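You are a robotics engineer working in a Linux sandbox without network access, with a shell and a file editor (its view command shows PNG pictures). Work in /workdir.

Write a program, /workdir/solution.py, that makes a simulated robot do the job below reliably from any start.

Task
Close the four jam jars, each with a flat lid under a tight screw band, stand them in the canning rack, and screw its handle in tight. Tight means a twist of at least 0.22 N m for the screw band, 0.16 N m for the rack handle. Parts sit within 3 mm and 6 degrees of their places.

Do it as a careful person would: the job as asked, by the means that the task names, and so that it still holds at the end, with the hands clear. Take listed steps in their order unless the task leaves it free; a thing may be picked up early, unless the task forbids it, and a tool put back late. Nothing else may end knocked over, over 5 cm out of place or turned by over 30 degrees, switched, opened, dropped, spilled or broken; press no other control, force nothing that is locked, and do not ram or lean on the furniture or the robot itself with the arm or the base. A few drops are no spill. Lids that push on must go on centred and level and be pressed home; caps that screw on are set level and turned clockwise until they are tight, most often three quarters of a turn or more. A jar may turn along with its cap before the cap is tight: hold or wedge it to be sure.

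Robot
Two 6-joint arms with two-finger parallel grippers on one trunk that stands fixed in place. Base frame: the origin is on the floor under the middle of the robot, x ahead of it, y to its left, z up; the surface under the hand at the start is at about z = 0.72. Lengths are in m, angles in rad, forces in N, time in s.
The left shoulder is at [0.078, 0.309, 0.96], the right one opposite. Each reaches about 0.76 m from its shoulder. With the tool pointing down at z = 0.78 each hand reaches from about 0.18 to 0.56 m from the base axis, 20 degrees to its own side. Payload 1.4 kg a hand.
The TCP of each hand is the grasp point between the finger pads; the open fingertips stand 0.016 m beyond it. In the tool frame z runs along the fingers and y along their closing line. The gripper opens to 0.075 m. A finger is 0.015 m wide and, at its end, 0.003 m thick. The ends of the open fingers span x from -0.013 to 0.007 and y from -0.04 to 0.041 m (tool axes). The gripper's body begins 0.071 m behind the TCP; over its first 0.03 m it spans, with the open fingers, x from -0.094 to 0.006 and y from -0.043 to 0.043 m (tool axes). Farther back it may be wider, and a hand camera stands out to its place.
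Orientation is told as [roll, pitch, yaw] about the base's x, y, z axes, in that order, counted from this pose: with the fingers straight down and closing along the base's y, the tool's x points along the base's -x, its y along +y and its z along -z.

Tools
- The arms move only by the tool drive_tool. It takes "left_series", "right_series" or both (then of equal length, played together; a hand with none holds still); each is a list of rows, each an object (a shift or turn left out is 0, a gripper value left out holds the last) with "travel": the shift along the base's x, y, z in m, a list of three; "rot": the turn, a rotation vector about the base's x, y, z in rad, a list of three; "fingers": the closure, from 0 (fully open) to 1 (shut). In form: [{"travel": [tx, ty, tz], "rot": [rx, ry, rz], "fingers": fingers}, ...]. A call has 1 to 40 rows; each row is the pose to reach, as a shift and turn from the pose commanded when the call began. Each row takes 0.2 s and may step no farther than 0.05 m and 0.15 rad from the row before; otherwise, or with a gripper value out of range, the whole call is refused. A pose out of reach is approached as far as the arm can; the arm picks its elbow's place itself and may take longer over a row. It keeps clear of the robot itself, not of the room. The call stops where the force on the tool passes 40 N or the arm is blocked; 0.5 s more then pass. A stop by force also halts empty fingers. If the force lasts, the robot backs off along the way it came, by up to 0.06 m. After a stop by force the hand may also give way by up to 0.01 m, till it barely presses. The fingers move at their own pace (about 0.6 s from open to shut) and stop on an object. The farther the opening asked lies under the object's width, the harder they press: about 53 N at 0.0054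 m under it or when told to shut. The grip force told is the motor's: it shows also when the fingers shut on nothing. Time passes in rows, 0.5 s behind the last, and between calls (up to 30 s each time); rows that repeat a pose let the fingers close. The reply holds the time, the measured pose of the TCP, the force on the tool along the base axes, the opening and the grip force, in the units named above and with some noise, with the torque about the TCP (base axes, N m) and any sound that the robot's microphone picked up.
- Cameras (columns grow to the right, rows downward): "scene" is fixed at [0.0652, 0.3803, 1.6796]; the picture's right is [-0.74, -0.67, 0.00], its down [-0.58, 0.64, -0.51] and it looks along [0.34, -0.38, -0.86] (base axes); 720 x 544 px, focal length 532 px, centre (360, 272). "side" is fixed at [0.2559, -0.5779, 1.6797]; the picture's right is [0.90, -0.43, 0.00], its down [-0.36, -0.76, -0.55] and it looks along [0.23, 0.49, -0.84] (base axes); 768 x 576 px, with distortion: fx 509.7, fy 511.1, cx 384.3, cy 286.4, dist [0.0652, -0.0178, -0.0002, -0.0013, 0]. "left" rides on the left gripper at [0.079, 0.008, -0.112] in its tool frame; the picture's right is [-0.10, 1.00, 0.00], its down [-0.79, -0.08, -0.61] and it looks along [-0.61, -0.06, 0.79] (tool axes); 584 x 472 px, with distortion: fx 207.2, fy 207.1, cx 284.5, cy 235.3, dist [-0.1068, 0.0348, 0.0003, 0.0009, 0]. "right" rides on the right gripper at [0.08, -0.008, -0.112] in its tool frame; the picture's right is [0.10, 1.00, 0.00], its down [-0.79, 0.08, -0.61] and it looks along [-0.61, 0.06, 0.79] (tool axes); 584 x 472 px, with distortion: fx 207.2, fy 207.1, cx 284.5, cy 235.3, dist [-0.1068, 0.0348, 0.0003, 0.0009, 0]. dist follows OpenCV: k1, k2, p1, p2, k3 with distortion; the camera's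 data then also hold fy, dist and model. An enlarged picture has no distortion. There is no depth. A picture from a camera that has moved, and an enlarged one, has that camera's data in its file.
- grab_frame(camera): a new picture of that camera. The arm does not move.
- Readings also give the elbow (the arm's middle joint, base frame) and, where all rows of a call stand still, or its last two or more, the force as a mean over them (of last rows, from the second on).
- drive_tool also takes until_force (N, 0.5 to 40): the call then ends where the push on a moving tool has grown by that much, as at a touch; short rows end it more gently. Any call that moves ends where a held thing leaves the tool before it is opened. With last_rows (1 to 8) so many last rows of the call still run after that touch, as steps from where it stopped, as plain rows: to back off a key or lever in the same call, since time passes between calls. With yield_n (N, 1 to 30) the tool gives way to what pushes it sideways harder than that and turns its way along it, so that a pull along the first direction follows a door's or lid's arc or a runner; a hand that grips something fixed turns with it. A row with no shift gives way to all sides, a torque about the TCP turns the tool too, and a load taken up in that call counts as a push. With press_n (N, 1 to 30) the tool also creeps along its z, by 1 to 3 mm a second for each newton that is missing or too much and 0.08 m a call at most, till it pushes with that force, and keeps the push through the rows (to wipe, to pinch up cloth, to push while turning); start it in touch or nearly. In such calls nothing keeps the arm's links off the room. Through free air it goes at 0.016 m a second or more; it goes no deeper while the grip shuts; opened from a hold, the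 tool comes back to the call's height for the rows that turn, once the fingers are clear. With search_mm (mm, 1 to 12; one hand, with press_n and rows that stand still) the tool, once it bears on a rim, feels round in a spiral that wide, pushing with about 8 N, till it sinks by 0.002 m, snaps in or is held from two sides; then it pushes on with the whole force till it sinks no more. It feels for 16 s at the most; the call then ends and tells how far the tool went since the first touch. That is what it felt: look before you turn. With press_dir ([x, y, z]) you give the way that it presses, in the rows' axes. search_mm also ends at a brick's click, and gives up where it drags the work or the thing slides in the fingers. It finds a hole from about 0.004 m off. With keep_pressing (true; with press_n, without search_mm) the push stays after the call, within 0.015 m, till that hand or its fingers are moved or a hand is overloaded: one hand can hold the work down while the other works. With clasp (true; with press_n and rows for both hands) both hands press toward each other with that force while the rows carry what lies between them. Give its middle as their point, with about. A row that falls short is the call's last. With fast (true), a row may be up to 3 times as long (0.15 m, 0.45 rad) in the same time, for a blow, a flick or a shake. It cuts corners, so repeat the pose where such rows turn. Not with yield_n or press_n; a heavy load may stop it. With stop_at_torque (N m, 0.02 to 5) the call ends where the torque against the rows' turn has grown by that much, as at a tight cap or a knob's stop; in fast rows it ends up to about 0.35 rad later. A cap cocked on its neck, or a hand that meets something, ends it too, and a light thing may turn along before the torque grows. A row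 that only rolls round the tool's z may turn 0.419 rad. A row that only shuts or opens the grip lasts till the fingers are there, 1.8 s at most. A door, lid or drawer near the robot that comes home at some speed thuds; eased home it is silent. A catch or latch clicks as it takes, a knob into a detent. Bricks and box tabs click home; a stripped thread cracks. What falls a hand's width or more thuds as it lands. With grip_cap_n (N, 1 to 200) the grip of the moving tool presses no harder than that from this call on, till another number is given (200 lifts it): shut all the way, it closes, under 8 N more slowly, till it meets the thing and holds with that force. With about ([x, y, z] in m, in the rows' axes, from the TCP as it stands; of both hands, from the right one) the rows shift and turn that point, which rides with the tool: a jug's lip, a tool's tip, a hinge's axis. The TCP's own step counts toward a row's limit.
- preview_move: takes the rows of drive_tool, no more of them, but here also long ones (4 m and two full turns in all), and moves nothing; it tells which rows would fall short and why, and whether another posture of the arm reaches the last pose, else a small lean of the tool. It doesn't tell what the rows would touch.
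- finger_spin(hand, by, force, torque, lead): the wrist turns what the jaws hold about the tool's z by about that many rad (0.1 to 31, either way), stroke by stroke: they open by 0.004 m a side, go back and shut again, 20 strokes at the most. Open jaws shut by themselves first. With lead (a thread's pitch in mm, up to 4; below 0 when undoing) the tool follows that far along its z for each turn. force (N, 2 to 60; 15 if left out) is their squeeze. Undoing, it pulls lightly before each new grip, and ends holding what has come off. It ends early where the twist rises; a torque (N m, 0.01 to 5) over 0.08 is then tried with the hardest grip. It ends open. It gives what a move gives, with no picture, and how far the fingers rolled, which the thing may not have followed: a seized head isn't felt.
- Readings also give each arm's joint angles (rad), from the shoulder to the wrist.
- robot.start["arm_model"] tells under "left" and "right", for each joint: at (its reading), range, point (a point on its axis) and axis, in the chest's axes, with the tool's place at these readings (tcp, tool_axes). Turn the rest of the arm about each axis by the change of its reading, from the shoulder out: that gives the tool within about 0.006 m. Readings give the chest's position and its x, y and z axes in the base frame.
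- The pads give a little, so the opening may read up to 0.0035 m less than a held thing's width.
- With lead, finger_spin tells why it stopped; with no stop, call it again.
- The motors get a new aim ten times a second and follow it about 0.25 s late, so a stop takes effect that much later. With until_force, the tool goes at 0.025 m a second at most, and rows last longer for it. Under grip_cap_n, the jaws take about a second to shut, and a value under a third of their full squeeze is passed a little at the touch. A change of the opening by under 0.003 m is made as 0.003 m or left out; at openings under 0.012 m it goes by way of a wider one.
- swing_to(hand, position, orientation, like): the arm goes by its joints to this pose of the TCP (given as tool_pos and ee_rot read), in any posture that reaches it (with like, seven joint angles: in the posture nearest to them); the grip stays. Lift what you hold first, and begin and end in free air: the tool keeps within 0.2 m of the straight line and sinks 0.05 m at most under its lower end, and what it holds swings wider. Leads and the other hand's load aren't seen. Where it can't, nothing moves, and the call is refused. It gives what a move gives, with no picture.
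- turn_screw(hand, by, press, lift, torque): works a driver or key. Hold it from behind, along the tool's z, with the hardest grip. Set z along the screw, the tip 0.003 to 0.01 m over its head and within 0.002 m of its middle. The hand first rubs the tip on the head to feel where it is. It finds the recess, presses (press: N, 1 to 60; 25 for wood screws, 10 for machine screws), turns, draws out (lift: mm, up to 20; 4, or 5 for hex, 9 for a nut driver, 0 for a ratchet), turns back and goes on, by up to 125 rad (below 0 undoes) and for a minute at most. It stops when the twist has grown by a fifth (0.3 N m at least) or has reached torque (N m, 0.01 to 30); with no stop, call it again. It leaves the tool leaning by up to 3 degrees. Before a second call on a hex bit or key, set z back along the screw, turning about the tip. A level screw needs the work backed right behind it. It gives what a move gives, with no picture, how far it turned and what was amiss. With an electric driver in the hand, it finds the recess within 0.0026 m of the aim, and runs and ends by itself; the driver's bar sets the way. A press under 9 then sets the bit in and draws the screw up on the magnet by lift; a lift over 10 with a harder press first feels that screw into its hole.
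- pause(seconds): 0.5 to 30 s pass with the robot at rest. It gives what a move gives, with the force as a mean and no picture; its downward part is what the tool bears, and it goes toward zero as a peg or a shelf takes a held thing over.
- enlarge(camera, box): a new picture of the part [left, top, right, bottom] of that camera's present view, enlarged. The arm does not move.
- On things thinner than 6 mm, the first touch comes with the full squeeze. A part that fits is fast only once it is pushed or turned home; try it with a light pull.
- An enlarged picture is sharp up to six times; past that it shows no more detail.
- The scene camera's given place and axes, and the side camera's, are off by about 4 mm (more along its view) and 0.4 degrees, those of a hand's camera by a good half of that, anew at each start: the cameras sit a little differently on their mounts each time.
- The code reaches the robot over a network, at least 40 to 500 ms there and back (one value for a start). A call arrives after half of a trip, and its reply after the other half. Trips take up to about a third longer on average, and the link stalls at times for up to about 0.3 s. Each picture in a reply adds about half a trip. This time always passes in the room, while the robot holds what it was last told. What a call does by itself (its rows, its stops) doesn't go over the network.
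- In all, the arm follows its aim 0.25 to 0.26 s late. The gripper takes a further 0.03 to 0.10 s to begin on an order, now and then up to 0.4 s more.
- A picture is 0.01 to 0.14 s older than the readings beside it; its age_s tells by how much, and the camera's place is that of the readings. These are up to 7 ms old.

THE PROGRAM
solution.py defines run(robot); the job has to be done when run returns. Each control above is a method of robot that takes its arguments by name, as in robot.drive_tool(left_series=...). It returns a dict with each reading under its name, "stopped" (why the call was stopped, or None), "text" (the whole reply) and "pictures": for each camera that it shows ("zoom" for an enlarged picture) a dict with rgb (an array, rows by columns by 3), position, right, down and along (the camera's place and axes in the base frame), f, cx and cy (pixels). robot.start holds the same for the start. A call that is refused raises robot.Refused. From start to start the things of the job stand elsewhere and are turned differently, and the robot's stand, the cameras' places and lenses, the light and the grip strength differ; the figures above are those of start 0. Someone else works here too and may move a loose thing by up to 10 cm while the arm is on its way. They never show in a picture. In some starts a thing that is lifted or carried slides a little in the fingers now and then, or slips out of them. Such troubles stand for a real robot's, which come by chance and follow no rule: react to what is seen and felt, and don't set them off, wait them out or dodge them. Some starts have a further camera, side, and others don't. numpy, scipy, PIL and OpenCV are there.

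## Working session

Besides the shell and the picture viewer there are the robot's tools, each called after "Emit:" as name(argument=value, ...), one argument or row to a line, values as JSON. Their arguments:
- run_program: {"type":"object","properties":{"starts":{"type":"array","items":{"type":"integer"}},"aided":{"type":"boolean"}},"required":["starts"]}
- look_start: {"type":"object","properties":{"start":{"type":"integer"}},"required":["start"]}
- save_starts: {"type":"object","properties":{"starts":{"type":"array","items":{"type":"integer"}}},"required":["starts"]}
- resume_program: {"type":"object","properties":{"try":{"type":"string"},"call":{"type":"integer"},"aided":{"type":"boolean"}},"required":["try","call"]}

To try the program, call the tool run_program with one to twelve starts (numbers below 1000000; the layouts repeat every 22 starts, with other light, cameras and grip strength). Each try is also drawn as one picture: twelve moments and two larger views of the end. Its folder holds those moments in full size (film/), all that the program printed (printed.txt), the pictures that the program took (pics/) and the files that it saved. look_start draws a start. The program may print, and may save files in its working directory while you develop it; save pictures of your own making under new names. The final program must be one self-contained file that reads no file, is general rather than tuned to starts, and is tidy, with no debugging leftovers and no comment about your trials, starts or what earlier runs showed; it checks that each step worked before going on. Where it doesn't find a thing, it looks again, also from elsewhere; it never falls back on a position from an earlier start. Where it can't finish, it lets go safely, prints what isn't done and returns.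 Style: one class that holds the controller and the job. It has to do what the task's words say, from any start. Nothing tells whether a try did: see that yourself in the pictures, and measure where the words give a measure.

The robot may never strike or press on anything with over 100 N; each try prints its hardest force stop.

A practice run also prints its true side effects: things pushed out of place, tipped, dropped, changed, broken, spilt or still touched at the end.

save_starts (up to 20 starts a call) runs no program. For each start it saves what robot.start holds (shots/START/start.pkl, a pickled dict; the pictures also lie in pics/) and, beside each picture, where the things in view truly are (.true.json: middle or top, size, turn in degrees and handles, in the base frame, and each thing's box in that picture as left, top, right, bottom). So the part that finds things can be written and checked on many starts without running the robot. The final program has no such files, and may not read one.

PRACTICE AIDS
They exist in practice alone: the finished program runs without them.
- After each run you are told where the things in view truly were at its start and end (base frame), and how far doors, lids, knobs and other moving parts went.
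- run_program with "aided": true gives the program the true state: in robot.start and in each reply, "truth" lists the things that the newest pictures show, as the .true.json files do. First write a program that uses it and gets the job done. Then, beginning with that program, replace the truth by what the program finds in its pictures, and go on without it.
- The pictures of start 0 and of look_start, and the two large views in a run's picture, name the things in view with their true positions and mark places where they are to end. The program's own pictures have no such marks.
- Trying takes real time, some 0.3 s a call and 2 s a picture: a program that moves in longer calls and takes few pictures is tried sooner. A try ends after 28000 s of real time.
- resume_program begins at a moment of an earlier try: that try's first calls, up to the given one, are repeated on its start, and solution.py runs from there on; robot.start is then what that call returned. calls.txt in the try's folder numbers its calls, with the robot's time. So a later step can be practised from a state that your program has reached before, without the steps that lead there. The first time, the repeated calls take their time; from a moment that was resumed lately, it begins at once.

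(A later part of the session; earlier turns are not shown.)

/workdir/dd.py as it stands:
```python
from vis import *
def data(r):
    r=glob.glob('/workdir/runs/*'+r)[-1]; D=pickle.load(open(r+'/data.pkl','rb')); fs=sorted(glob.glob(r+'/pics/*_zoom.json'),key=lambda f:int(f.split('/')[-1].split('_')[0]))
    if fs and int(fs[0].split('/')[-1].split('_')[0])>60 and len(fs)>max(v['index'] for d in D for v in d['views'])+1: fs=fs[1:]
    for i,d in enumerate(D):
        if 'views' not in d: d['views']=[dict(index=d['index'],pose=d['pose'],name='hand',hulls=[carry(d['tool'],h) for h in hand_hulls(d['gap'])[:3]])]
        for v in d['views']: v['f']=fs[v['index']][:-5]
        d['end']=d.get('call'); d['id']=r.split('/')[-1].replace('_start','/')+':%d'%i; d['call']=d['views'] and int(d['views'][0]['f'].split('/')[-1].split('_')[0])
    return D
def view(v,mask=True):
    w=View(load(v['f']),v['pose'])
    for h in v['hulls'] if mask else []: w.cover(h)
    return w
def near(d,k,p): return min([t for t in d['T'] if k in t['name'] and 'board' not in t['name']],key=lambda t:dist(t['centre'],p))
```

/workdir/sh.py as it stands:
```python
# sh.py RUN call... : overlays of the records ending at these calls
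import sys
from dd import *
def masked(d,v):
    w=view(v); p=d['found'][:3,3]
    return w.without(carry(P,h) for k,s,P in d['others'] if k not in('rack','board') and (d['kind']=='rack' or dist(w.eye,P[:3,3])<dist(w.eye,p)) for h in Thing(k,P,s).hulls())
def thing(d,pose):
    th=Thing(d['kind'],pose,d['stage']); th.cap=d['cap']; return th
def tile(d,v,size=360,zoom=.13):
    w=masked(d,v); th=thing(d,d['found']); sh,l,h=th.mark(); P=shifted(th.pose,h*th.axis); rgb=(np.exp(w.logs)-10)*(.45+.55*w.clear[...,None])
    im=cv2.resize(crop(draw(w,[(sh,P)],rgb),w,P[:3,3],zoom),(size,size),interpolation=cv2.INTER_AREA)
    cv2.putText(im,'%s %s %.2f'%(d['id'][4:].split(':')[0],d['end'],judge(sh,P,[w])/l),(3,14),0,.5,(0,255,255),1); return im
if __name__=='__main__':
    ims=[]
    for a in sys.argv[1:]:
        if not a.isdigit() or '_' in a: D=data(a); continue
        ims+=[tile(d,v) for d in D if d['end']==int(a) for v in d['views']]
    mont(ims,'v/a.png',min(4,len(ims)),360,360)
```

Emit:
run_program(
  starts=[199,200,202,203,206,207,210,211,212,214,215,219],
  aided=true,
)

```text
start 199: the program ran to its end; ended at 2446 s after 1068 calls; force stops 0; side effects: none; picture: runs/038_start199/film.png
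truly, at the start (base frame, m): canning rack middle [0.499, -0.079, 0.737], turned 5.0 degrees; strawberry jam jar middle [0.686, -0.055, 0.753], turned 7.0 degrees; flat lid middle [0.559, 0.168, 0.747], turned -88.0 degrees; strawberry jam jar middle [0.646, 0.337, 0.769], turned 113.0 degrees; flat lid middle [0.557, 0.248, 0.747], turned -88.0 degrees; strawberry jam jar middle [0.647, -0.29, 0.769], turned -77.0 degrees; flat lid middle [0.557, -0.286, 0.747], turned -92.0 degrees; strawberry jam jar middle [0.644, -0.37, 0.769], turned -52.0 degrees; flat lid middle [0.554, -0.366, 0.747], turned -92.0 degrees; screw band middle [0.445, 0.159, 0.743], turned -16.0 degrees; screw band middle [0.41, 0.298, 0.739], turned -115.0 degrees; screw band middle [0.404, -0.263, 0.737], turned 129.0 degrees; screw band middle [0.412, -0.386, 0.741], turned 136.0 degrees; rack handle middle [0.654, -0.447, 0.749], turned -117.0 degrees; jam jar board middle [0.562, 0.243, 0.732], turned -88.0 degrees; jam jar board middle [0.559, -0.361, 0.733], turned -92.0 degrees
truly, at the end (base frame, m): canning rack middle [0.5, -0.079, 0.737], turned 5.0 degrees; strawberry jam jar middle [0.458, -0.126, 0.758], turned -128.0 degrees; flat lid middle [0.458, -0.126, 0.791], turned 93.0 degrees; strawberry jam jar middle [0.452, -0.038, 0.758], turned -74.0 degrees; flat lid middle [0.452, -0.038, 0.791], turned -148.0 degrees; strawberry jam jar middle [0.547, -0.119, 0.758], turned 51.0 degrees; flat lid middle [0.539, -0.033, 0.791], turned 26.0 degrees; strawberry jam jar middle [0.539, -0.033, 0.758], turned 117.0 degrees; flat lid middle [0.546, -0.119, 0.791], turned -58.0 degrees; screw band middle [0.452, -0.038, 0.788], turned 103.0 degrees; screw band middle [0.458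, -0.126, 0.788], turned 79.0 degrees; screw band middle [0.539, -0.033, 0.788], turned 54.0 degrees; screw band middle [0.547, -0.119, 0.788], turned 175.0 degrees; rack handle middle [0.5, -0.079, 0.783], turned -70.0 degrees
LEFT [] calls 1068 cpu 87 troubles 2 754 no handle is within reach ; 771 no handle is within reach

start 200: the program ran to its end; ended at 2043 s after 860 calls; force stops 0; side effects: none; picture: runs/038_start200/film.png
truly, at the start (base frame, m): canning rack middle [0.504, -0.082, 0.737], turned 101.0 degrees; strawberry jam jar middle [0.689, 0.013, 0.753], turned -154.0 degrees; flat lid middle [0.551, 0.116, 0.747], turned -92.0 degrees; strawberry jam jar middle [0.627, 0.26, 0.769], turned 10.0 degrees; flat lid middle [0.553, 0.196, 0.747], turned -92.0 degrees; strawberry jam jar middle [0.487, -0.201, 0.748], turned -179.0 degrees; flat lid middle [0.558, -0.325, 0.747], turned -90.0 degrees; strawberry jam jar middle [0.637, -0.348, 0.769], turned 79.0 degrees; flat lid middle [0.558, -0.405, 0.747], turned -90.0 degrees; screw band middle [0.484, 0.105, 0.743], turned 0.0 degrees; screw band middle [0.483, 0.18, 0.743], turned -86.0 degrees; screw band middle [0.459, -0.491, 0.743], turned 141.0 degrees; screw band middle [0.38, -0.304, 0.727], turned -65.0 degrees; rack handle middle [0.708, -0.469, 0.743], turned -2.0 degrees; jam jar board middle [0.563, -0.4, 0.733], turned -90.0 degrees
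truly, at the end (base frame, m): canning rack middle [0.503, -0.08, 0.737], turned 100.0 degrees; strawberry jam jar middle [0.451, -0.043, 0.758], turned -7.0 degrees; flat lid middle [0.468, -0.134, 0.791], turned -114.0 degrees; strawberry jam jar middle [0.467, -0.133, 0.758], turned -130.0 degrees; flat lid middle [0.45, -0.044, 0.791], turned -34.0 degrees; strawberry jam jar middle [0.554, -0.115, 0.758], turned 145.0 degrees; flat lid middle [0.554, -0.115, 0.791], turned -50.0 degrees; strawberry jam jar middle [0.537, -0.029, 0.758], turned 19.0 degrees; flat lid middle [0.538, -0.029, 0.791], turned -21.0 degrees; screw band middle [0.467, -0.133, 0.788], turned -57.0 degrees; screw band middle [0.451, -0.043, 0.788], turned 111.0 degrees; screw band middle [0.537, -0.029, 0.788], turned 72.0 degrees; screw band middle [0.554, -0.115, 0.788], turned 108.0 degrees; rack handle middle [0.467, -0.093, 0.74], turned -86.0 degrees; jam jar board middle [0.558, 0.191, 0.732], turned -92.0 degrees; jam jar board middle [0.563, -0.4, 0.733], turned -90.0 degrees
LEFT ["the handle isn't screwed in tight"] calls 860 cpu 276 troubles 12 398 stopped in row 5 (left hand): the held thing left  ; 734 stopped in row 11 (right hand): the held thing lef ; 800 the jar isn't where it should be ; 841 there is no free way

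start 202: the program ran to its end; ended at 2470 s after 1039 calls; force stops 0; side effects: none; picture: runs/038_start202/film.png
truly, at the start (base frame, m): canning rack middle [0.421, -0.066, 0.737], turned -45.0 degrees; strawberry jam jar middle [0.625, -0.082, 0.753], turned -82.0 degrees; flat lid middle [0.509, 0.157, 0.747], turned -87.0 degrees; strawberry jam jar middle [0.714, 0.245, 0.747], turned 95.0 degrees; flat lid middle [0.505, 0.237, 0.747], turned -87.0 degrees; strawberry jam jar middle [0.757, -0.403, 0.747], turned -92.0 degrees; flat lid middle [0.561, -0.3, 0.747], turned -92.0 degrees; strawberry jam jar middle [0.476, -0.499, 0.769], turned -68.0 degrees; flat lid middle [0.557, -0.38, 0.747], turned -92.0 degrees; screw band middle [0.408, 0.14, 0.743], turned -3.0 degrees; screw band middle [0.415, 0.309, 0.743], turned -62.0 degrees; screw band middle [0.452, -0.274, 0.743], turned 14.0 degrees; screw band middle [0.392, -0.374, 0.727], turned 128.0 degrees; rack handle middle [0.631, -0.427, 0.749], turned -137.0 degrees; jam jar board middle [0.51, 0.232, 0.732], turned -87.0 degrees; yellow t-shirt middle [0.571, -0.701, 0.752], its own corners (two of the hem, then the upper outer ends) [[0.484, -0.709, 0.722], [0.557, -0.696, 0.721], [0.617, -0.8, 0.721], [0.513, -0.625, 0.721]], the middle of its top edge [0.659, -0.724, 0.722], 21% lying open
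truly, at the end (base frame, m): canning rack middle [0.472, -0.108, 0.737], turned -46.0 degrees; strawberry jam jar middle [0.41, -0.108, 0.758], turned 156.0 degrees; flat lid middle [0.473, -0.047, 0.791], turned -112.0 degrees; strawberry jam jar middle [0.473, -0.047, 0.758], turned -133.0 degrees; flat lid middle [0.41, -0.108, 0.791], turned 87.0 degrees; strawberry jam jar middle [0.533, -0.11, 0.758], turned -164.0 degrees; flat lid middle [0.471, -0.172, 0.791], turned -134.0 degrees; strawberry jam jar middle [0.471, -0.172, 0.758], turned -25.0 degrees; flat lid middle [0.533, -0.11, 0.791], turned 108.0 degrees; screw band middle [0.473, -0.047, 0.788], turned 45.0 degrees; screw band middle [0.41, -0.108, 0.788], turned 62.0 degrees; screw band middle [0.533, -0.11, 0.788], turned -119.0 degrees; screw band middle [0.471, -0.172, 0.788], turned -118.0 degrees; rack handle middle [0.472, -0.108, 0.783], turned -100.0 degrees
LEFT [] calls 1039 cpu 102 troubles 1 674 the rack isn't where it should be

start 203: the program ran to its end; ended at 2358 s after 1067 calls; force stops 0; side effects: none; picture: runs/038_start203/film.png
truly, at the start (base frame, m): canning rack middle [0.569, -0.025, 0.737], turned -12.0 degrees; strawberry jam jar middle [0.646, 0.146, 0.769], turned 168.0 degrees; flat lid middle [0.556, 0.191, 0.747], turned -97.0 degrees; strawberry jam jar middle [0.486, 0.255, 0.769], turned -34.0 degrees; flat lid middle [0.566, 0.27, 0.747], turned -97.0 degrees; strawberry jam jar middle [0.581, -0.407, 0.769], turned -18.0 degrees; flat lid middle [0.492, -0.226, 0.747], turned -87.0 degrees; strawberry jam jar middle [0.706, -0.291, 0.748], turned 96.0 degrees; flat lid middle [0.497, -0.306, 0.747], turned -87.0 degrees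; screw band middle [0.382, 0.051, 0.727], turned 75.0 degrees; screw band middle [0.49, 0.352, 0.743], turned -95.0 degrees; screw band middle [0.328, -0.301, 0.727], turned -132.0 degrees; screw band middle [0.414, -0.311, 0.743], turned -87.0 degrees; rack handle middle [0.428, -0.21, 0.749], turned 56.0 degrees; jam jar board middle [0.571, 0.265, 0.732], turned -97.0 degrees; jam jar board middle [0.502, -0.301, 0.733], turned -87.0 degrees
truly, at the end (base frame, m): canning rack middle [0.571, -0.024, 0.737], turned -13.0 degrees; strawberry jam jar middle [0.625, 0.009, 0.758], turned 50.0 degrees; flat lid middle [0.537, 0.03, 0.791], turned -144.0 degrees; strawberry jam jar middle [0.537, 0.03, 0.758], turned -4.0 degrees; flat lid middle [0.625, 0.008, 0.791], turned 174.0 degrees; strawberry jam jar middle [0.604, -0.077, 0.758], turned 119.0 degrees; flat lid middle [0.604, -0.077, 0.791], turned -9.0 degrees; strawberry jam jar middle [0.518, -0.056, 0.758], turned 59.0 degrees; flat lid middle [0.518, -0.056, 0.791], turned 148.0 degrees; screw band middle [0.537, 0.03, 0.788], turned -113.0 degrees; screw band middle [0.625, 0.009, 0.788], turned -118.0 degrees; screw band middle [0.518, -0.056, 0.788], turned 63.0 degrees; screw band middle [0.604, -0.077, 0.788], turned 88.0 degrees; rack handle middle [0.571, -0.024, 0.783], turned -104.0 degrees
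LEFT [] calls 1067 cpu 74 troubles 0

start 206: the program ran to its end; ended at 2415 s after 1008 calls; force stops 0; side effects: none; picture: runs/038_start206/film.png
truly, at the start (base frame, m): canning rack middle [0.468, -0.02, 0.737], turned -15.0 degrees; strawberry jam jar middle [0.675, 0.115, 0.76], turned 145.0 degrees; flat lid middle [0.558, 0.205, 0.747], turned -90.0 degrees; strawberry jam jar middle [0.702, 0.259, 0.769], turned -14.0 degrees; flat lid middle [0.558, 0.285, 0.747], turned -90.0 degrees; strawberry jam jar middle [0.593, -0.394, 0.769], turned -65.0 degrees; flat lid middle [0.558, -0.225, 0.747], turned -90.0 degrees; strawberry jam jar middle [0.628, -0.288, 0.769], turned -88.0 degrees; flat lid middle [0.558, -0.305, 0.747], turned -90.0 degrees; screw band middle [0.404, 0.206, 0.736], turned -164.0 degrees; screw band middle [0.443, 0.323, 0.743], turned 165.0 degrees; screw band middle [0.475, -0.225, 0.743], turned -90.0 degrees; screw band middle [0.38, -0.244, 0.727], turned -101.0 degrees; rack handle middle [0.507, -0.438, 0.743], turned -54.0 degrees; jam jar board middle [0.563, 0.28, 0.732], turned -90.0 degrees; jam jar board middle [0.563, -0.3, 0.733], turned -90.0 degrees
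truly, at the end (base frame, m): canning rack middle [0.466, -0.02, 0.737], turned -16.0 degrees; strawberry jam jar middle [0.436, 0.035, 0.758], turned -101.0 degrees; flat lid middle [0.412, -0.048, 0.791], turned -143.0 degrees; strawberry jam jar middle [0.411, -0.048, 0.758], turned -33.0 degrees; flat lid middle [0.436, 0.036, 0.791], turned 64.0 degrees; strawberry jam jar middle [0.495, -0.076, 0.758], turned -46.0 degrees; flat lid middle [0.521, 0.009, 0.791], turned 96.0 degrees; strawberry jam jar middle [0.521, 0.009, 0.758], turned -150.0 degrees; flat lid middle [0.495, -0.076, 0.791], turned 49.0 degrees; screw band middle [0.436, 0.035, 0.788], turned -38.0 degrees; screw band middle [0.411, -0.048, 0.788], turned 107.0 degrees; screw band middle [0.521, 0.009, 0.788], turned -133.0 degrees; screw band middle [0.495, -0.076, 0.788], turned -69.0 degrees; rack handle middle [0.466, -0.02, 0.783], turned -64.0 degrees
LEFT [] calls 1008 cpu 88 troubles 1 214 the band isn't where it was

start 207: the program ran to its end; ended at 2153 s after 944 calls; force stops 0; side effects: none; picture: runs/038_start207/film.png
truly, at the start (base frame, m): canning rack middle [0.466, -0.063, 0.737], turned 78.0 degrees; strawberry jam jar middle [0.704, 0.152, 0.769], turned -103.0 degrees; flat lid middle [0.561, 0.149, 0.747], turned -91.0 degrees; strawberry jam jar middle [0.66, 0.282, 0.769], turned -124.0 degrees; flat lid middle [0.563, 0.229, 0.747], turned -91.0 degrees; strawberry jam jar middle [0.648, -0.275, 0.769], turned -75.0 degrees; flat lid middle [0.558, -0.275, 0.747], turned -90.0 degrees; strawberry jam jar middle [0.63, -0.427, 0.769], turned -101.0 degrees; flat lid middle [0.558, -0.355, 0.747], turned -90.0 degrees; screw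 band middle [0.393, 0.118, 0.727], turned 164.0 degrees; screw band middle [0.537, 0.305, 0.743], turned 25.0 degrees; screw band middle [0.379, -0.331, 0.727], turned -45.0 degrees; screw band middle [0.471, -0.325, 0.743], turned 56.0 degrees; rack handle middle [0.537, -0.498, 0.743], turned -175.0 degrees; jam jar board middle [0.563, -0.35, 0.733], turned -90.0 degrees
truly, at the end (base frame, m): canning rack middle [0.463, -0.066, 0.737], turned 73.0 degrees; strawberry jam jar middle [0.432, -0.012, 0.758], turned -143.0 degrees; flat lid middle [0.408, -0.094, 0.791], turned -5.0 degrees; strawberry jam jar middle [0.408, -0.095, 0.758], turned 37.0 degrees; flat lid middle [0.433, -0.012, 0.791], turned -87.0 degrees; strawberry jam jar middle [0.516, -0.036, 0.758], turned -148.0 degrees; flat lid middle [0.491, -0.121, 0.791], turned -118.0 degrees; strawberry jam jar middle [0.491, -0.121, 0.758], turned 152.0 degrees; flat lid middle [0.516, -0.036, 0.791], turned 86.0 degrees; screw band middle [0.432, -0.012, 0.788], turned 159.0 degrees; screw band middle [0.408, -0.095, 0.788], turned 4.0 degrees; screw band middle [0.516, -0.036, 0.788], turned -88.0 degrees; screw band middle [0.491, -0.121, 0.788], turned 60.0 degrees; rack handle middle [0.463, -0.066, 0.783], turned -111.0 degrees
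LEFT [] calls 944 cpu 59 troubles 0

start 210: the program ran to its end; ended at 2806 s after 1129 calls; force stops 0; side effects: none; picture: runs/038_start210/film.png
truly, at the start (base frame, m): canning rack middle [0.595, -0.113, 0.737], turned -17.0 degrees; strawberry jam jar middle [0.659, 0.081, 0.769], turned 160.0 degrees; flat lid middle [0.558, 0.105, 0.747], turned -90.0 degrees; strawberry jam jar middle [0.699, 0.197, 0.769], turned 10.0 degrees; flat lid middle [0.558, 0.185, 0.747], turned -90.0 degrees; strawberry jam jar middle [0.72, -0.319, 0.759], turned -19.0 degrees; flat lid middle [0.531, -0.346, 0.747], turned -87.0 degrees; strawberry jam jar middle [0.671, -0.459, 0.769], turned -177.0 degrees; flat lid middle [0.536, -0.425, 0.747], turned -87.0 degrees; screw band middle [0.416, 0.065, 0.738], turned -110.0 degrees; screw band middle [0.58, 0.264, 0.743], turned 6.0 degrees; screw band middle [0.355, -0.367, 0.727], turned -132.0 degrees; screw band middle [0.361, -0.465, 0.727], turned -134.0 degrees; rack handle middle [0.472, -0.529, 0.749], turned 111.0 degrees; jam jar board middle [0.563, 0.18, 0.732], turned -90.0 degrees; jam jar board middle [0.54, -0.42, 0.733], turned -87.0 degrees
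truly, at the end (base frame, m): canning rack middle [0.601, -0.108, 0.737], turned -24.0 degrees; strawberry jam jar middle [0.541, -0.13, 0.758], turned 140.0 degrees; flat lid middle [0.621, -0.166, 0.791], turned -131.0 degrees; strawberry jam jar middle [0.621, -0.167, 0.758], turned 37.0 degrees; flat lid middle [0.541, -0.13, 0.791], turned -78.0 degrees; strawberry jam jar middle [0.66, -0.085, 0.758], turned 90.0 degrees; flat lid middle [0.66, -0.085, 0.791], turned -14.0 degrees; strawberry jam jar middle [0.578, -0.05, 0.758], turned 139.0 degrees; flat lid middle [0.578, -0.049, 0.791], turned -171.0 degrees; screw band middle [0.541, -0.13, 0.788], turned -108.0 degrees; screw band middle [0.621, -0.167, 0.788], turned -15.0 degrees; screw band middle [0.66, -0.085, 0.788], turned 110.0 degrees; screw band middle [0.578, -0.05, 0.788], turned -146.0 degrees; rack handle middle [0.601, -0.108, 0.783], turned -129.0 degrees
LEFT [] calls 1129 cpu 186 troubles 1 145 the jar isn't where it should be

start 211: the program ran to its end; ended at 2317 s after 980 calls; force stops 0; side effects: none; picture: runs/038_start211/film.png
truly, at the start (base frame, m): canning rack middle [0.461, -0.065, 0.737], turned -11.0 degrees; strawberry jam jar middle [0.639, 0.036, 0.747], turned -171.0 degrees; flat lid middle [0.548, 0.147, 0.747], turned -83.0 degrees; strawberry jam jar middle [0.649, 0.281, 0.769], turned -38.0 degrees; flat lid middle [0.538, 0.227, 0.747], turned -83.0 degrees; strawberry jam jar middle [0.683, -0.319, 0.769], turned 9.0 degrees; flat lid middle [0.543, -0.291, 0.747], turned -95.0 degrees; strawberry jam jar middle [0.652, -0.449, 0.769], turned -9.0 degrees; flat lid middle [0.535, -0.371, 0.747], turned -95.0 degrees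; screw band middle [0.39, 0.124, 0.735], turned 87.0 degrees; screw band middle [0.441, 0.307, 0.743], turned -137.0 degrees; screw band middle [0.46, -0.284, 0.743], turned -95.0 degrees; screw band middle [0.371, -0.338, 0.727], turned -46.0 degrees; rack handle middle [0.454, -0.49, 0.743], turned -84.0 degrees; jam jar board middle [0.544, 0.222, 0.732], turned -83.0 degrees; yellow t-shirt middle [0.571, -0.701, 0.752], its own corners (two of the hem, then the upper outer ends) [[0.484, -0.709, 0.722], [0.557, -0.696, 0.721], [0.617, -0.8, 0.721], [0.513, -0.625, 0.721]], the middle of its top edge [0.659, -0.724, 0.722], 21% lying open
truly, at the end (base frame, m): canning rack middle [0.457, -0.069, 0.737], turned -17.0 degrees; strawberry jam jar middle [0.427, -0.013, 0.758], turned -27.0 degrees; flat lid middle [0.401, -0.098, 0.791], turned 105.0 degrees; strawberry jam jar middle [0.401, -0.098, 0.758], turned 4.0 degrees; flat lid middle [0.427, -0.013, 0.791], turned -172.0 degrees; strawberry jam jar middle [0.511, -0.04, 0.758], turned -56.0 degrees; flat lid middle [0.486, -0.124, 0.791], turned -64.0 degrees; strawberry jam jar middle [0.485, -0.125, 0.758], turned 147.0 degrees; flat lid middle [0.511, -0.04, 0.791], turned -121.0 degrees; screw band middle [0.427, -0.013, 0.788], turned 2.0 degrees; screw band middle [0.401, -0.098, 0.788], turned -82.0 degrees; screw band middle [0.511, -0.04, 0.788], turned -23.0 degrees; screw band middle [0.485, -0.125, 0.788], turned -10.0 degrees; rack handle middle [0.457, -0.069, 0.783], turned -86.0 degrees
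LEFT [] calls 980 cpu 105 troubles 1 375 stopped in row 5 (right hand): the held thing left

start 212: the program ran to its end; ended at 1845 s after 832 calls; force stops 0; side effects: jj handle on the floor; picture: runs/038_start212/film.png
truly, at the start (base frame, m): canning rack middle [0.44, -0.139, 0.737], turned -93.0 degrees; strawberry jam jar middle [0.669, 0.062, 0.769], turned -37.0 degrees; flat lid middle [0.551, 0.083, 0.747], turned -81.0 degrees; strawberry jam jar middle [0.575, 0.253, 0.769], turned -150.0 degrees; flat lid middle [0.537, 0.162, 0.747], turned -81.0 degrees; strawberry jam jar middle [0.757, -0.405, 0.747], turned 89.0 degrees; flat lid middle [0.558, -0.325, 0.747], turned -90.0 degrees; strawberry jam jar middle [0.648, -0.494, 0.769], turned -108.0 degrees; flat lid middle [0.558, -0.405, 0.747], turned -90.0 degrees; screw band middle [0.43, 0.067, 0.743], turned 9.0 degrees; screw band middle [0.425, 0.149, 0.743], turned -139.0 degrees; screw band middle [0.403, -0.322, 0.736], turned -66.0 degrees; screw band middle [0.418, -0.493, 0.741], turned -138.0 degrees; rack handle middle [0.543, -0.515, 0.744], turned -92.0 degrees; jam jar board middle [0.543, 0.158, 0.732], turned -81.0 degrees; yellow t-shirt middle [0.571, -0.751, 0.752], its own corners (two of the hem, then the upper outer ends) [[0.484, -0.759, 0.722], [0.557, -0.746, 0.721], [0.617, -0.85, 0.721], [0.513, -0.675, 0.721]], the middle of its top edge [0.659, -0.774, 0.722], 21% lying open
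truly, at the end (base frame, m): canning rack middle [0.44, -0.14, 0.737], turned -93.0 degrees; strawberry jam jar middle [0.481, -0.186, 0.758], turned -78.0 degrees; flat lid middle [0.481, -0.186, 0.791], turned 152.0 degrees; strawberry jam jar middle [0.398, -0.094, 0.758], turned 102.0 degrees; flat lid middle [0.398, -0.094, 0.791], turned 68.0 degrees; strawberry jam jar middle [0.394, -0.181, 0.758], turned 41.0 degrees; flat lid middle [0.486, -0.098, 0.791], turned -81.0 degrees; strawberry jam jar middle [0.485, -0.098, 0.758], turned 38.0 degrees; flat lid middle [0.393, -0.181, 0.791], turned 42.0 degrees; screw band middle [0.398, -0.094, 0.788], turned -78.0 degrees; screw band middle [0.481, -0.186, 0.788], turned 169.0 degrees; screw band middle [0.485, -0.098, 0.788], turned -67.0 degrees; screw band middle [0.394, -0.181, 0.788], turned 176.0 degrees; rack handle middle [0.128, -0.239, 0.013], turned 95.0 degrees
truly, parts that move: left dresser door turns from 0 (shut) to 108 (open) degrees: 0 at the start, 0 to 0 on the way, 0 at the end
LEFT ["the handle isn't screwed in tight"] calls 832 cpu 216 troubles 11 162 the jar isn't where it was ; 651 stopped in row 6 (right hand): the held thing left ; 764 the jar isn't where it should be ; 791 the hand fell short of its pose ; 798 no room to put the handle ; 803 no room to put the handle

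start 214: the program ran to its end; ended at 2208 s after 1016 calls; force stops 0; side effects: none; picture: runs/038_start214/film.png
truly, at the start (base frame, m): canning rack middle [0.499, -0.012, 0.737], turned -89.0 degrees; strawberry jam jar middle [0.691, 0.02, 0.753], turned -111.0 degrees; flat lid middle [0.538, 0.197, 0.747], turned -93.0 degrees; strawberry jam jar middle [0.664, 0.25, 0.769], turned -46.0 degrees; flat lid middle [0.542, 0.277, 0.747], turned -93.0 degrees; strawberry jam jar middle [0.617, -0.318, 0.769], turned -8.0 degrees; flat lid middle [0.553, -0.247, 0.747], turned -108.0 degrees; strawberry jam jar middle [0.706, -0.418, 0.748], turned 75.0 degrees; flat lid middle [0.529, -0.323, 0.747], turned -108.0 degrees; screw band middle [0.382, 0.154, 0.736], turned -26.0 degrees; screw band middle [0.419, 0.32, 0.743], turned -113.0 degrees; screw band middle [0.45, -0.213, 0.743], turned 127.0 degrees; screw band middle [0.445, -0.325, 0.743], turned 175.0 degrees; rack handle middle [0.375, -0.462, 0.733], turned -97.0 degrees; jam jar board middle [0.547, 0.271, 0.732], turned -93.0 degrees; jam jar board middle [0.535, -0.32, 0.733], turned -108.0 degrees
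truly, at the end (base frame, m): canning rack middle [0.502, -0.012, 0.737], turned -92.0 degrees; strawberry jam jar middle [0.547, 0.032, 0.758], turned 135.0 degrees; flat lid middle [0.46, 0.034, 0.791], turned 9.0 degrees; strawberry jam jar middle [0.459, 0.034, 0.758], turned 131.0 degrees; flat lid middle [0.548, 0.031, 0.791], turned -11.0 degrees; strawberry jam jar middle [0.456, -0.056, 0.758], turned -103.0 degrees; flat lid middle [0.543, -0.058, 0.791], turned 108.0 degrees; strawberry jam jar middle [0.544, -0.058, 0.758], turned 122.0 degrees; flat lid middle [0.456, -0.057, 0.791], turned 58.0 degrees; screw band middle [0.547, 0.032, 0.788], turned -118.0 degrees; screw band middle [0.459, 0.034, 0.788], turned -13.0 degrees; screw band middle [0.456, -0.056, 0.788], turned 165.0 degrees; screw band middle [0.544, -0.058, 0.788], turned -63.0 degrees; rack handle middle [0.502, -0.012, 0.783], turned 48.0 degrees
LEFT [] calls 1016 cpu 99 troubles 0

start 215: the program ran to its end; ended at 2630 s after 1132 calls; force stops 0; side effects: none; picture: runs/038_start215/film.png
truly, at the start (base frame, m): canning rack middle [0.573, -0.058, 0.737], turned -65.0 degrees; strawberry jam jar middle [0.732, 0.141, 0.747], turned 87.0 degrees; flat lid middle [0.54, 0.163, 0.747], turned -91.0 degrees; strawberry jam jar middle [0.443, 0.329, 0.769], turned 39.0 degrees; flat lid middle [0.541, 0.243, 0.747], turned -91.0 degrees; strawberry jam jar middle [0.657, -0.257, 0.769], turned -25.0 degrees; flat lid middle [0.55, -0.268, 0.747], turned -90.0 degrees; strawberry jam jar middle [0.613, -0.533, 0.747], turned 177.0 degrees; flat lid middle [0.55, -0.348, 0.747], turned -90.0 degrees; screw band middle [0.37, 0.086, 0.727], turned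 -172.0 degrees; screw band middle [0.458, 0.244, 0.743], turned -91.0 degrees; screw band middle [0.393, -0.293, 0.736], turned 172.0 degrees; screw band middle [0.431, -0.375, 0.743], turned 164.0 degrees; rack handle middle [0.536, -0.419, 0.749], turned 101.0 degrees; jam jar board middle [0.555, -0.343, 0.733], turned -90.0 degrees; jam jar board middle [0.546, 0.238, 0.732], turned -91.0 degrees
truly, at the end (base frame, m): canning rack middle [0.576, -0.057, 0.737], turned -76.0 degrees; strawberry jam jar middle [0.609, -0.003, 0.758], turned -141.0 degrees; flat lid middle [0.61, -0.003, 0.791], turned 126.0 degrees; strawberry jam jar middle [0.523, -0.025, 0.758], turned 147.0 degrees; flat lid middle [0.524, -0.025, 0.791], turned 60.0 degrees; strawberry jam jar middle [0.543, -0.111, 0.758], turned 2.0 degrees; flat lid middle [0.628, -0.089, 0.791], turned -154.0 degrees; strawberry jam jar middle [0.628, -0.089, 0.758], turned -77.0 degrees; flat lid middle [0.542, -0.111, 0.791], turned -81.0 degrees; screw band middle [0.523, -0.025, 0.788], turned 87.0 degrees; screw band middle [0.609, -0.003, 0.788], turned 17.0 degrees; screw band middle [0.543, -0.111, 0.788], turned 122.0 degrees; screw band middle [0.628, -0.089, 0.788], turned 92.0 degrees; rack handle middle [0.576, -0.057, 0.783], turned -145.0 degrees
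LEFT [] calls 1132 cpu 183 troubles 3 179 stopped in row 8 (left hand): the held thing left  ; 291 the hand fell short of its pose ; 698 stopped in row 5 (right hand): the held thing left

start 219: the program ran to its end; ended at 8046 s after 2680 calls; force stops 0; side effects: jj band1 on the floor; picture: runs/038_start219/film.png
truly, at the start (base frame, m): canning rack middle [0.455, -0.117, 0.737], turned 93.0 degrees; strawberry jam jar middle [0.682, -0.006, 0.753], turned -154.0 degrees; flat lid middle [0.558, 0.105, 0.747], turned -90.0 degrees; strawberry jam jar middle [0.575, 0.283, 0.769], turned 10.0 degrees; flat lid middle [0.558, 0.185, 0.747], turned -90.0 degrees; strawberry jam jar middle [0.538, -0.6, 0.747], turned -1.0 degrees; flat lid middle [0.549, -0.334, 0.747], turned -89.0 degrees; strawberry jam jar middle [0.685, -0.405, 0.769], turned 7.0 degrees; flat lid middle [0.551, -0.413, 0.747], turned -89.0 degrees; screw band middle [0.421, 0.061, 0.738], turned -36.0 degrees; screw band middle [0.443, 0.238, 0.743], turned -5.0 degrees; screw band middle [0.466, -0.371, 0.743], turned -128.0 degrees; screw band middle [0.444, -0.465, 0.743], turned -163.0 degrees; rack handle middle [0.57, -0.478, 0.749], turned -80.0 degrees; jam jar board middle [0.556, -0.408, 0.733], turned -89.0 degrees; jam jar board middle [0.563, 0.18, 0.732], turned -90.0 degrees
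truly, at the end (base frame, m): canning rack middle [0.454, -0.117, 0.737], turned 93.0 degrees; strawberry jam jar middle [0.318, -0.399, 0.753], turned -1.0 degrees; flat lid middle [0.359, 0.287, 0.786], turned -115.0 degrees; strawberry jam jar middle [0.305, 0.247, 0.747], turned -28.0 degrees; flat lid middle [0.239, 0.186, 0.73], turned -96.0 degrees; strawberry jam jar middle [0.291, -0.296, 0.753], turned 154.0 degrees; flat lid middle [0.318, -0.398, 0.786], turned 62.0 degrees; strawberry jam jar middle [0.359, 0.287, 0.753], turned 99.0 degrees; flat lid middle [0.291, -0.296, 0.786], turned -113.0 degrees; screw band middle [0.281, 0.162, 0.727], turned 131.0 degrees; screw band middle [0.316, 0.438, 0.007], turned 20.0 degrees; screw band middle [0.359, 0.287, 0.783], turned -29.0 degrees; screw band middle [0.291, -0.296, 0.783], turned -70.0 degrees; rack handle middle [0.57, -0.477, 0.749], turned -80.0 degrees
LEFT ["2 jars aren't closed tight", "4 jars aren't in the rack", "the handle isn't screwed in tight"] calls 2680 cpu 3871 troubles 30 221 the band isn't where it should be ; 290 the band doesn't sit on its jar ; 346 the jar isn't where it should be ; 370 the jar isn't where it should be ; 442 the jar isn't where it was ; 518 the jar isn't where it should be
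```

```bash
cd /workdir; awk '$1>=715' runs/038_start200/log.txt | cut -c1-190 | head -60; echo; echo ==212; awk '$1>=640' runs/038_start212/log.txt | cut -c1-190 | head -50
```

```text
716    grip jar 2 1.3 slid -0.1 -0.4 1.2 0.2deg err 2.3 1.2 -0.9 tilt 1/1 | lid 1.0 1.0 33.0 t1 | band 1.0 1.0 30.0 t1
717    sight rack  1.9 v1 moved 0.0 -0.1 0.0  err 0.1 0.3
724    insert 36.6 35.3 34.8 35.1 33.5 20.5 0.2
727    sight jar 2 1.4 v1 moved -0.8 0.7 -0.2 cap 30.4 err 0.6 0.7 -1.2 | lid 1.0 0.0 33.0 | band 0.0 0.0 30.0
727 step 1715.1 [3, 3, 3, 3]
730    sight jar 2 1.8 v1 moved -1.3 0.0 0.6 cap 30.0 err -0.6 1.3 0.1 | lid -1.0 0.0 33.0 | band 0.0 0.0 30.0
733    grasp right jar [0.3   0.12  0.753] gap 55.6 lean 0 to axis -0
734    stop stopped in row 11 (right hand): the held thing left the tool; the comm
734 !! stopped in row 11 (right hand): the held thing lef @rack_jar/bring/travel
752 survey 5 views 51s missing [0, 0, 0, 0]
752     new jar 2 [0.312 0.166 0.747] err -0.7 -0.7 -0.5 tilt 90/90 | lid 25.0 21.0 0.0 t90 | band 22.0 19.0 0.0 t90
752 step 1766.3 [3, 3, 3, 3]
756    sight jar 2 1.7 v1 moved -0.1 -0.0 0.3 cap 30.0 err 1.1 1.1 0.2 | lid 0.0 0.0 33.0 | band 0.0 0.0 30.0
759    grasp left jar [0.298 0.233 0.753] gap 55.4 lean 37 to axis 38
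762    grip jar 2 1.5 slid 0.2 0.1 0.2 0.1deg err -0.0 -1.4 -0.1 tilt 1/1 | lid 1.0 -1.0 33.0 t1 | band 0.0 -1.0 30.0 t1
763    sight rack  1.9 v1 moved -0.6 -0.2 0.7  err -1.0 -0.1
771    insert 34.4 34.1 35.2 31.5 35.3 34.4 20.6 0.7
774    sight jar 2 1.6 v1 moved -0.7 0.5 -1.6 cap 31.4 err -0.1 0.2 -2.6 | lid 1.0 0.0 33.0 | band 0.0 0.0 30.0
774 step 1843.6 [3, 3, 3, 3]
777    sight jar 2 2.1 v1 moved -0.6 0.7 0.3 cap 30.0 err -1.3 0.0 -0.2 tilt 90/90 | lid 25.0 21.0 0.0 t90 | band 22.0 19.0 0.0 t90
779    grasp left jar [0.311 0.167 0.748] gap 54.7 lean 31 to axis 60
783    grip jar 2 1.1 slid 0.0 0.0 0.0 0.0deg err 0.5 -1.5 -1.8 tilt 0/1 | lid 0.0 0.0 34.0 t1 | band 0.0 0.0 30.0 t1
784    sight rack  1.4 v1 moved 0.1 -0.1 -1.1  err -0.8 -0.1
793    settle 8 1.4 [ 0.45 -0.04  0.8 ]
795    insert 34.0 32.9 36.1 33.9 33.2 34.7 32.3 32.1 33.7 20.9 4.3
800    sight jar 2 1.0 v2 moved 0.0 0.0 0.0 cap 33.9 err 3.5 0.6 -1.0 | lid -1.0 0.0 33.0 | band 0.0 0.0 30.0
800 !! the jar isn't where it should be @rack_jar/sight/sight
818 survey 5 views 61s missing [0, 0, 0, 0]
818     new jar 2 [ 0.447 -0.043  0.757] err -0.3 0.4 -1.0 | lid -1.0 0.0 33.0 | band 0.0 0.0 30.0
818 step 1934.9 [3, 3, 3, 3]
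821    sight handle  2.4 v1 moved -3.5 3.5 0.9  err -4.6 1.9 -0.1 tilt 74/73
826    grasp right handle [ 0.7   -0.464  0.743] gap 30.9 lean 51 to axis -22
829    grip handle  2.1 slid -11.1 -0.4 -3.3 18.2deg err 3.8 -11.5 1.6 tilt 19/2
841    gauge v8 1.9 foot 7.1 -28.9 76.8 moved 0.0 0.0 0.0 tilt 18.5/2 relerr 4.2 -10.4 2.4
841 !! there is no free way @mount/gauge/gauge/park/travel

==212
640    grip jar 2 1.7 slid 0.6 0.6 -0.1 0.3deg err -1.3 0.6 -0.7 tilt 1/1 | lid 0.0 -1.0 33.0 t1 | band 0.0 0.0 30.0 t1
645    sight jar 2 1.9 v1 moved -0.8 0.5 -0.8 cap 30.0 err -1.2 0.3 -0.8 | lid 0.0 -1.0 33.0 | band 0.0 0.0 30.0
645 step 1440.5 [3, 3, 3, 3]
648    sight jar 2 1.8 v1 moved -0.0 -0.4 0.4 cap 30.0 err -1.2 -0.1 -0.3 | lid 0.0 -1.0 33.0 | band 0.0 0.0 30.0
650    grasp right jar [ 0.303 -0.396  0.753] gap 55.1 lean 8 to axis 7
651    stop stopped in row 6 (right hand): the held thing left the tool; the comma
651 !! stopped in row 6 (right hand): the held thing left @rack_jar/bring/travel
668 survey 5 views 63s missing [0, 0, 0, 0]
668     new jar 2 [ 0.281 -0.45   0.747] err -1.5 1.7 -1.0 tilt 90/90 | lid -11.0 -31.0 0.0 t90 | band -10.0 -28.0 0.0 t90
668 step 1482.2 [3, 3, 3, 3]
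671    sight jar 2 1.7 v1 moved 0.1 0.1 -0.0 cap 30.0 err -0.2 0.6 -1.0 | lid 0.0 0.0 33.0 | band 0.0 0.0 30.0
674    grasp right jar [ 0.306 -0.244  0.752] gap 55.6 lean 8 to axis 7
677    grip jar 2 1.6 slid -1.1 -0.7 1.7 0.4deg err 0.9 0.9 -1.6 | lid 1.0 0.0 33.0 | band 0.0 0.0 30.0
678    sight rack  1.9 v1 moved 0.1 0.4 0.2  err 0.2 0.1
682    insert 33.7 35.8 21.3 -0.6
685    sight jar 2 1.5 v1 moved -1.6 -0.2 0.1 cap 30.0 err -0.2 0.3 -0.9 | lid 1.0 0.0 33.0 | band 0.0 0.0 30.0
685 step 1546.2 [3, 3, 3, 3]
688    sight jar 2 1.8 v1 moved 0.7 -0.1 0.3 cap 30.0 err -0.0 1.2 0.1 | lid 0.0 0.0 33.0 | band 0.0 0.0 30.0
693    grasp right jar [0.3   0.111 0.753] gap 55.3 lean 0 to axis -0
697    grip jar 2 1.5 slid -0.3 -0.6 1.6 0.3deg err -0.5 1.0 -0.7 | lid 0.0 0.0 33.0 | band 1.0 0.0 30.0
698    sight rack  2.0 v1 moved -0.3 0.3 0.5  err -0.0 0.4
705    settle 6 1.1 [ 0.47 -0.18  0.83]
707    insert 32.9 33.6 35.0 33.9 33.9 34.9 34.0 20.9 -0.9
710    sight jar 2 1.5 v1 moved 0.6 -0.7 -0.0 cap 30.0 err -0.1 -0.4 -1.0 | lid 0.0 0.0 33.0 | band 0.0 0.0 30.0
710 step 1597.3 [3, 3, 3, 3]
716    sight jar 2 1.6 v1 moved 0.4 0.6 0.0 cap 30.0 err -0.5 1.4 -0.1 | lid -1.0 0.0 33.0 | band 0.0 0.0 30.0
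718    grasp left jar [0.294 0.236 0.753] gap 55.4 lean 23 to axis 22
722    grip jar 2 1.7 slid -0.3 -0.4 0.5 0.2deg err -0.9 -0.8 -0.8 | lid 0.0 0.0 33.0 | band 0.0 0.0 30.0
723    sight rack  2.0 v1 moved -0.1 -0.9 0.0  err -0.2 0.4
732    settle 8 1.5 [ 0.39 -0.08  0.83]
734    insert 33.3 33.4 34.4 34.4 31.9 32.0 32.3 38.7 36.5 19.9 0.4
737    sight jar 2 1.7 v1 moved -0.9 -0.1 -0.7 cap 30.8 err 0.0 0.1 -1.7 | lid 0.0 0.0 33.0 | band 0.0 0.0 30.0
737 step 1656.4 [3, 3, 3, 3]
742    sight jar 2 1.8 v1 moved -0.2 -1.1 -0.3 cap 30.0 err -1.7 0.5 -1.4 tilt 90/90 | lid -11.0 -31.0 0.0 t90 | band -10.0 -28.0 0.0 t90
745    grasp right jar [ 0.28  -0.451  0.747] gap 55.1 lean 30 to axis 60
749    grip jar 2 1.5 slid 0.7 -0.8 -1.6 0.7deg err -1.3 -0.8 -2.5 | lid -1.0 0.0 33.0 | band 0.0 0.0 30.0
750    sight rack  1.5 v1 moved -0.7 -0.6 -1.5  err -0.8 -1.2
757    settle 6 0.9 [ 0.38 -0.18  0.8 ]
759    insert 34.0 34.2 34.9 34.8 33.6 34.0 34.3 20.6 1.8
764    sight jar 2 0.9 v2 moved 0.0 0.0 0.0 cap 30.7 err -1.6 -0.1 -1.0 | lid -1.0 0.0 33.0 | band 0.0 0.0 30.0
764 !! the jar isn't where it should be @rack_jar/sight/sight
781 survey 5 views 63s missing [0, 0, 0, 0]
781     new jar 2 [ 0.383 -0.176  0.757] err -1.1 0.9 -1.0 | lid -1.0 0.0 33.0 | band 0.0 0.0 30.0
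781 step 1745.8 [3, 3, 3, 3]
784    sight handle  1.7 v1 moved -0.5 2.0 2.1  err -2.5 0.9 1.0 tilt 102/100
787    grasp right handle [ 0.53  -0.51   0.745] gap 31.1 lean 26 to axis 127
790    grip handle  1.8 slid -11.0 -0.1 1.0 17.6deg err -2.0 -4.9 7.1 tilt 102/83
791 !! the hand fell short of its pose @mount/fetch/put/guide
798 survey 3 views 0s missing [0, 0, 0, 0]
798     old handle  [ 0.53  -0.51   0.745] err 2.4 -8.4 2.1 tilt 144/125
```

```bash
cd /workdir && awk '$1>=160 && $1<=380' runs/038_start219/log.txt | cut -c1-190 | head -70
```

```text
161    sight jar  2.2 v1 moved -0.1 0.0 1.1  err 0.9 0.7 1.1
166    grasp right jar [ 0.695 -0.404  0.77 ] gap 54.7 lean 45 to axis 45
169    grip jar  2.3 slid 0.7 0.2 2.1 3.1deg err 0.5 -2.2 -1.9 tilt 3/1
174    sight jar  1.7 v1 moved 0.1 0.4 0.1  err -0.1 -0.9 0.1
174 step 442.5 [0, 0, 0]
180    sight lid  2.3 v1 moved 1.1 0.3 1.9  err 0.4 -0.5 1.6
187    grasp left lid [0.567 0.185 0.749] gap 49.0 lean 0 to axis -0
190    grip lid  2.0 slid -0.2 -0.5 -2.2 0.2deg err -1.0 -0.2 0.3 tilt 0/1 | jar -3.0 21.0 -68.0
191    sight jar  2.2 v1 moved 0.2 1.3 0.6  err -0.3 -0.2 1.5
198    sight lid  2.4 v1 moved -0.7 0.7 -7.3  err -1.3 -1.1 0.6 | jar 0.0 -2.0 -33.0
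198 step 496.4 [0, 1, 0]
201    sight band  1.9 v1 moved 0.2 -0.3 -0.2  err 0.0 -1.0 -0.7 tilt 25/24
205    grasp left band [0.43  0.06  0.737] gap 55.8 lean 10 to axis -15
209    grip band  1.8 slid -1.6 -0.4 -1.2 1.6deg err -1.0 -0.9 0.4 | jar 6.0 18.0 -73.0
210    sight jar 1 2.7 v1 moved -0.6 1.7 0.0  err -0.8 1.5 1.5 | lid 0.0 2.0 33.0
215    grip band  1.9 slid -0.5 0.4 0.0 3.4deg err -0.8 -0.6 -0.2 tilt 3/1 | jar 0.0 -2.0 -39.0
216    thread 11 calls -0.3 0.4 37.5
221    sight band  0.7 v2 moved 0.0 0.0 0.0  err 13.8 59.0 65.0 tilt 3/180 | jar 15.0 55.0 26.0
221 !! the band isn't where it should be @cover/sight/sight
273 survey 13 views 114s missing [1, 1, 0, 0]
273 step 718.3 [0, 1, 0]
277    sight band  1.9 v1 moved 0.4 -0.1 0.7  err -0.5 -1.3 0.8
279    grasp left band [0.451 0.237 0.744] gap 55.1 lean 0 to axis -0
282    grip band  1.8 slid -0.3 -0.7 -0.0 0.2deg err -0.1 -0.8 0.6 | jar -1.0 14.0 -72.0
283    sight jar 1 1.8 v1 moved -3.2 -8.8 3.1  err -4.1 -5.3 4.6 | lid -4.0 -6.0 34.0 t6
286    grip band  1.9 slid -0.2 0.0 0.3 0.3deg err -0.4 -2.2 -0.2 | jar 4.0 3.0 -40.0
287    thread 8 calls -0.5 0.2 35.6
290    sight band  1.6 v1 moved 4.4 15.3 -2.7  err -1.2 1.2 0.5 tilt 3/31 | jar -1.0 -9.0 -37.0
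290 !! the band doesn't sit on its jar @cover
340 survey 13 views 85s missing [1, 0, 0, 0]
340     new band  [0.289 0.162 0.727] err -2.7 -2.3 -0.2 tilt 0/180 | jar 15.0 55.0 26.0
340 step 939.3 [0, 1, 0]
346    sight jar 1 0.5 v2 moved 0.0 0.0 0.0  err -4.1 -5.3 4.6 | lid -2.0 0.0 33.0
346 !! the jar isn't where it should be @bench/fetch/take/sight/sight
365 survey 5 views 38s missing [0, -1, 0, 0]
365     new jar 2 [0.325 0.214 0.761] err 18.6 -5.1 8.3 tilt 30/0 | lid -2.0 0.0 33.0 | band 1.0 9.0 37.0 t31
365     new jar  [ 0.541 -0.565  0.748] err -6.2 34.9 0.5 tilt 90/90
365 step 1019.9 [0, 0, 2, 0]
370    sight jar 2 0.7 v2 moved 0.0 0.0 0.0 cap 33.0 err 18.6 -5.1 8.3 tilt 30/0 | lid -2.0 0.0 33.0 | band 1.0 9.0 37.0 t31
370 !! the jar isn't where it should be @bench/fetch/take/sight/sight
```

```bash
cd /workdir && python3 sh.py 038_start200 829 038_start212 790 038_start219 215 221
```

```text
(no output)
```

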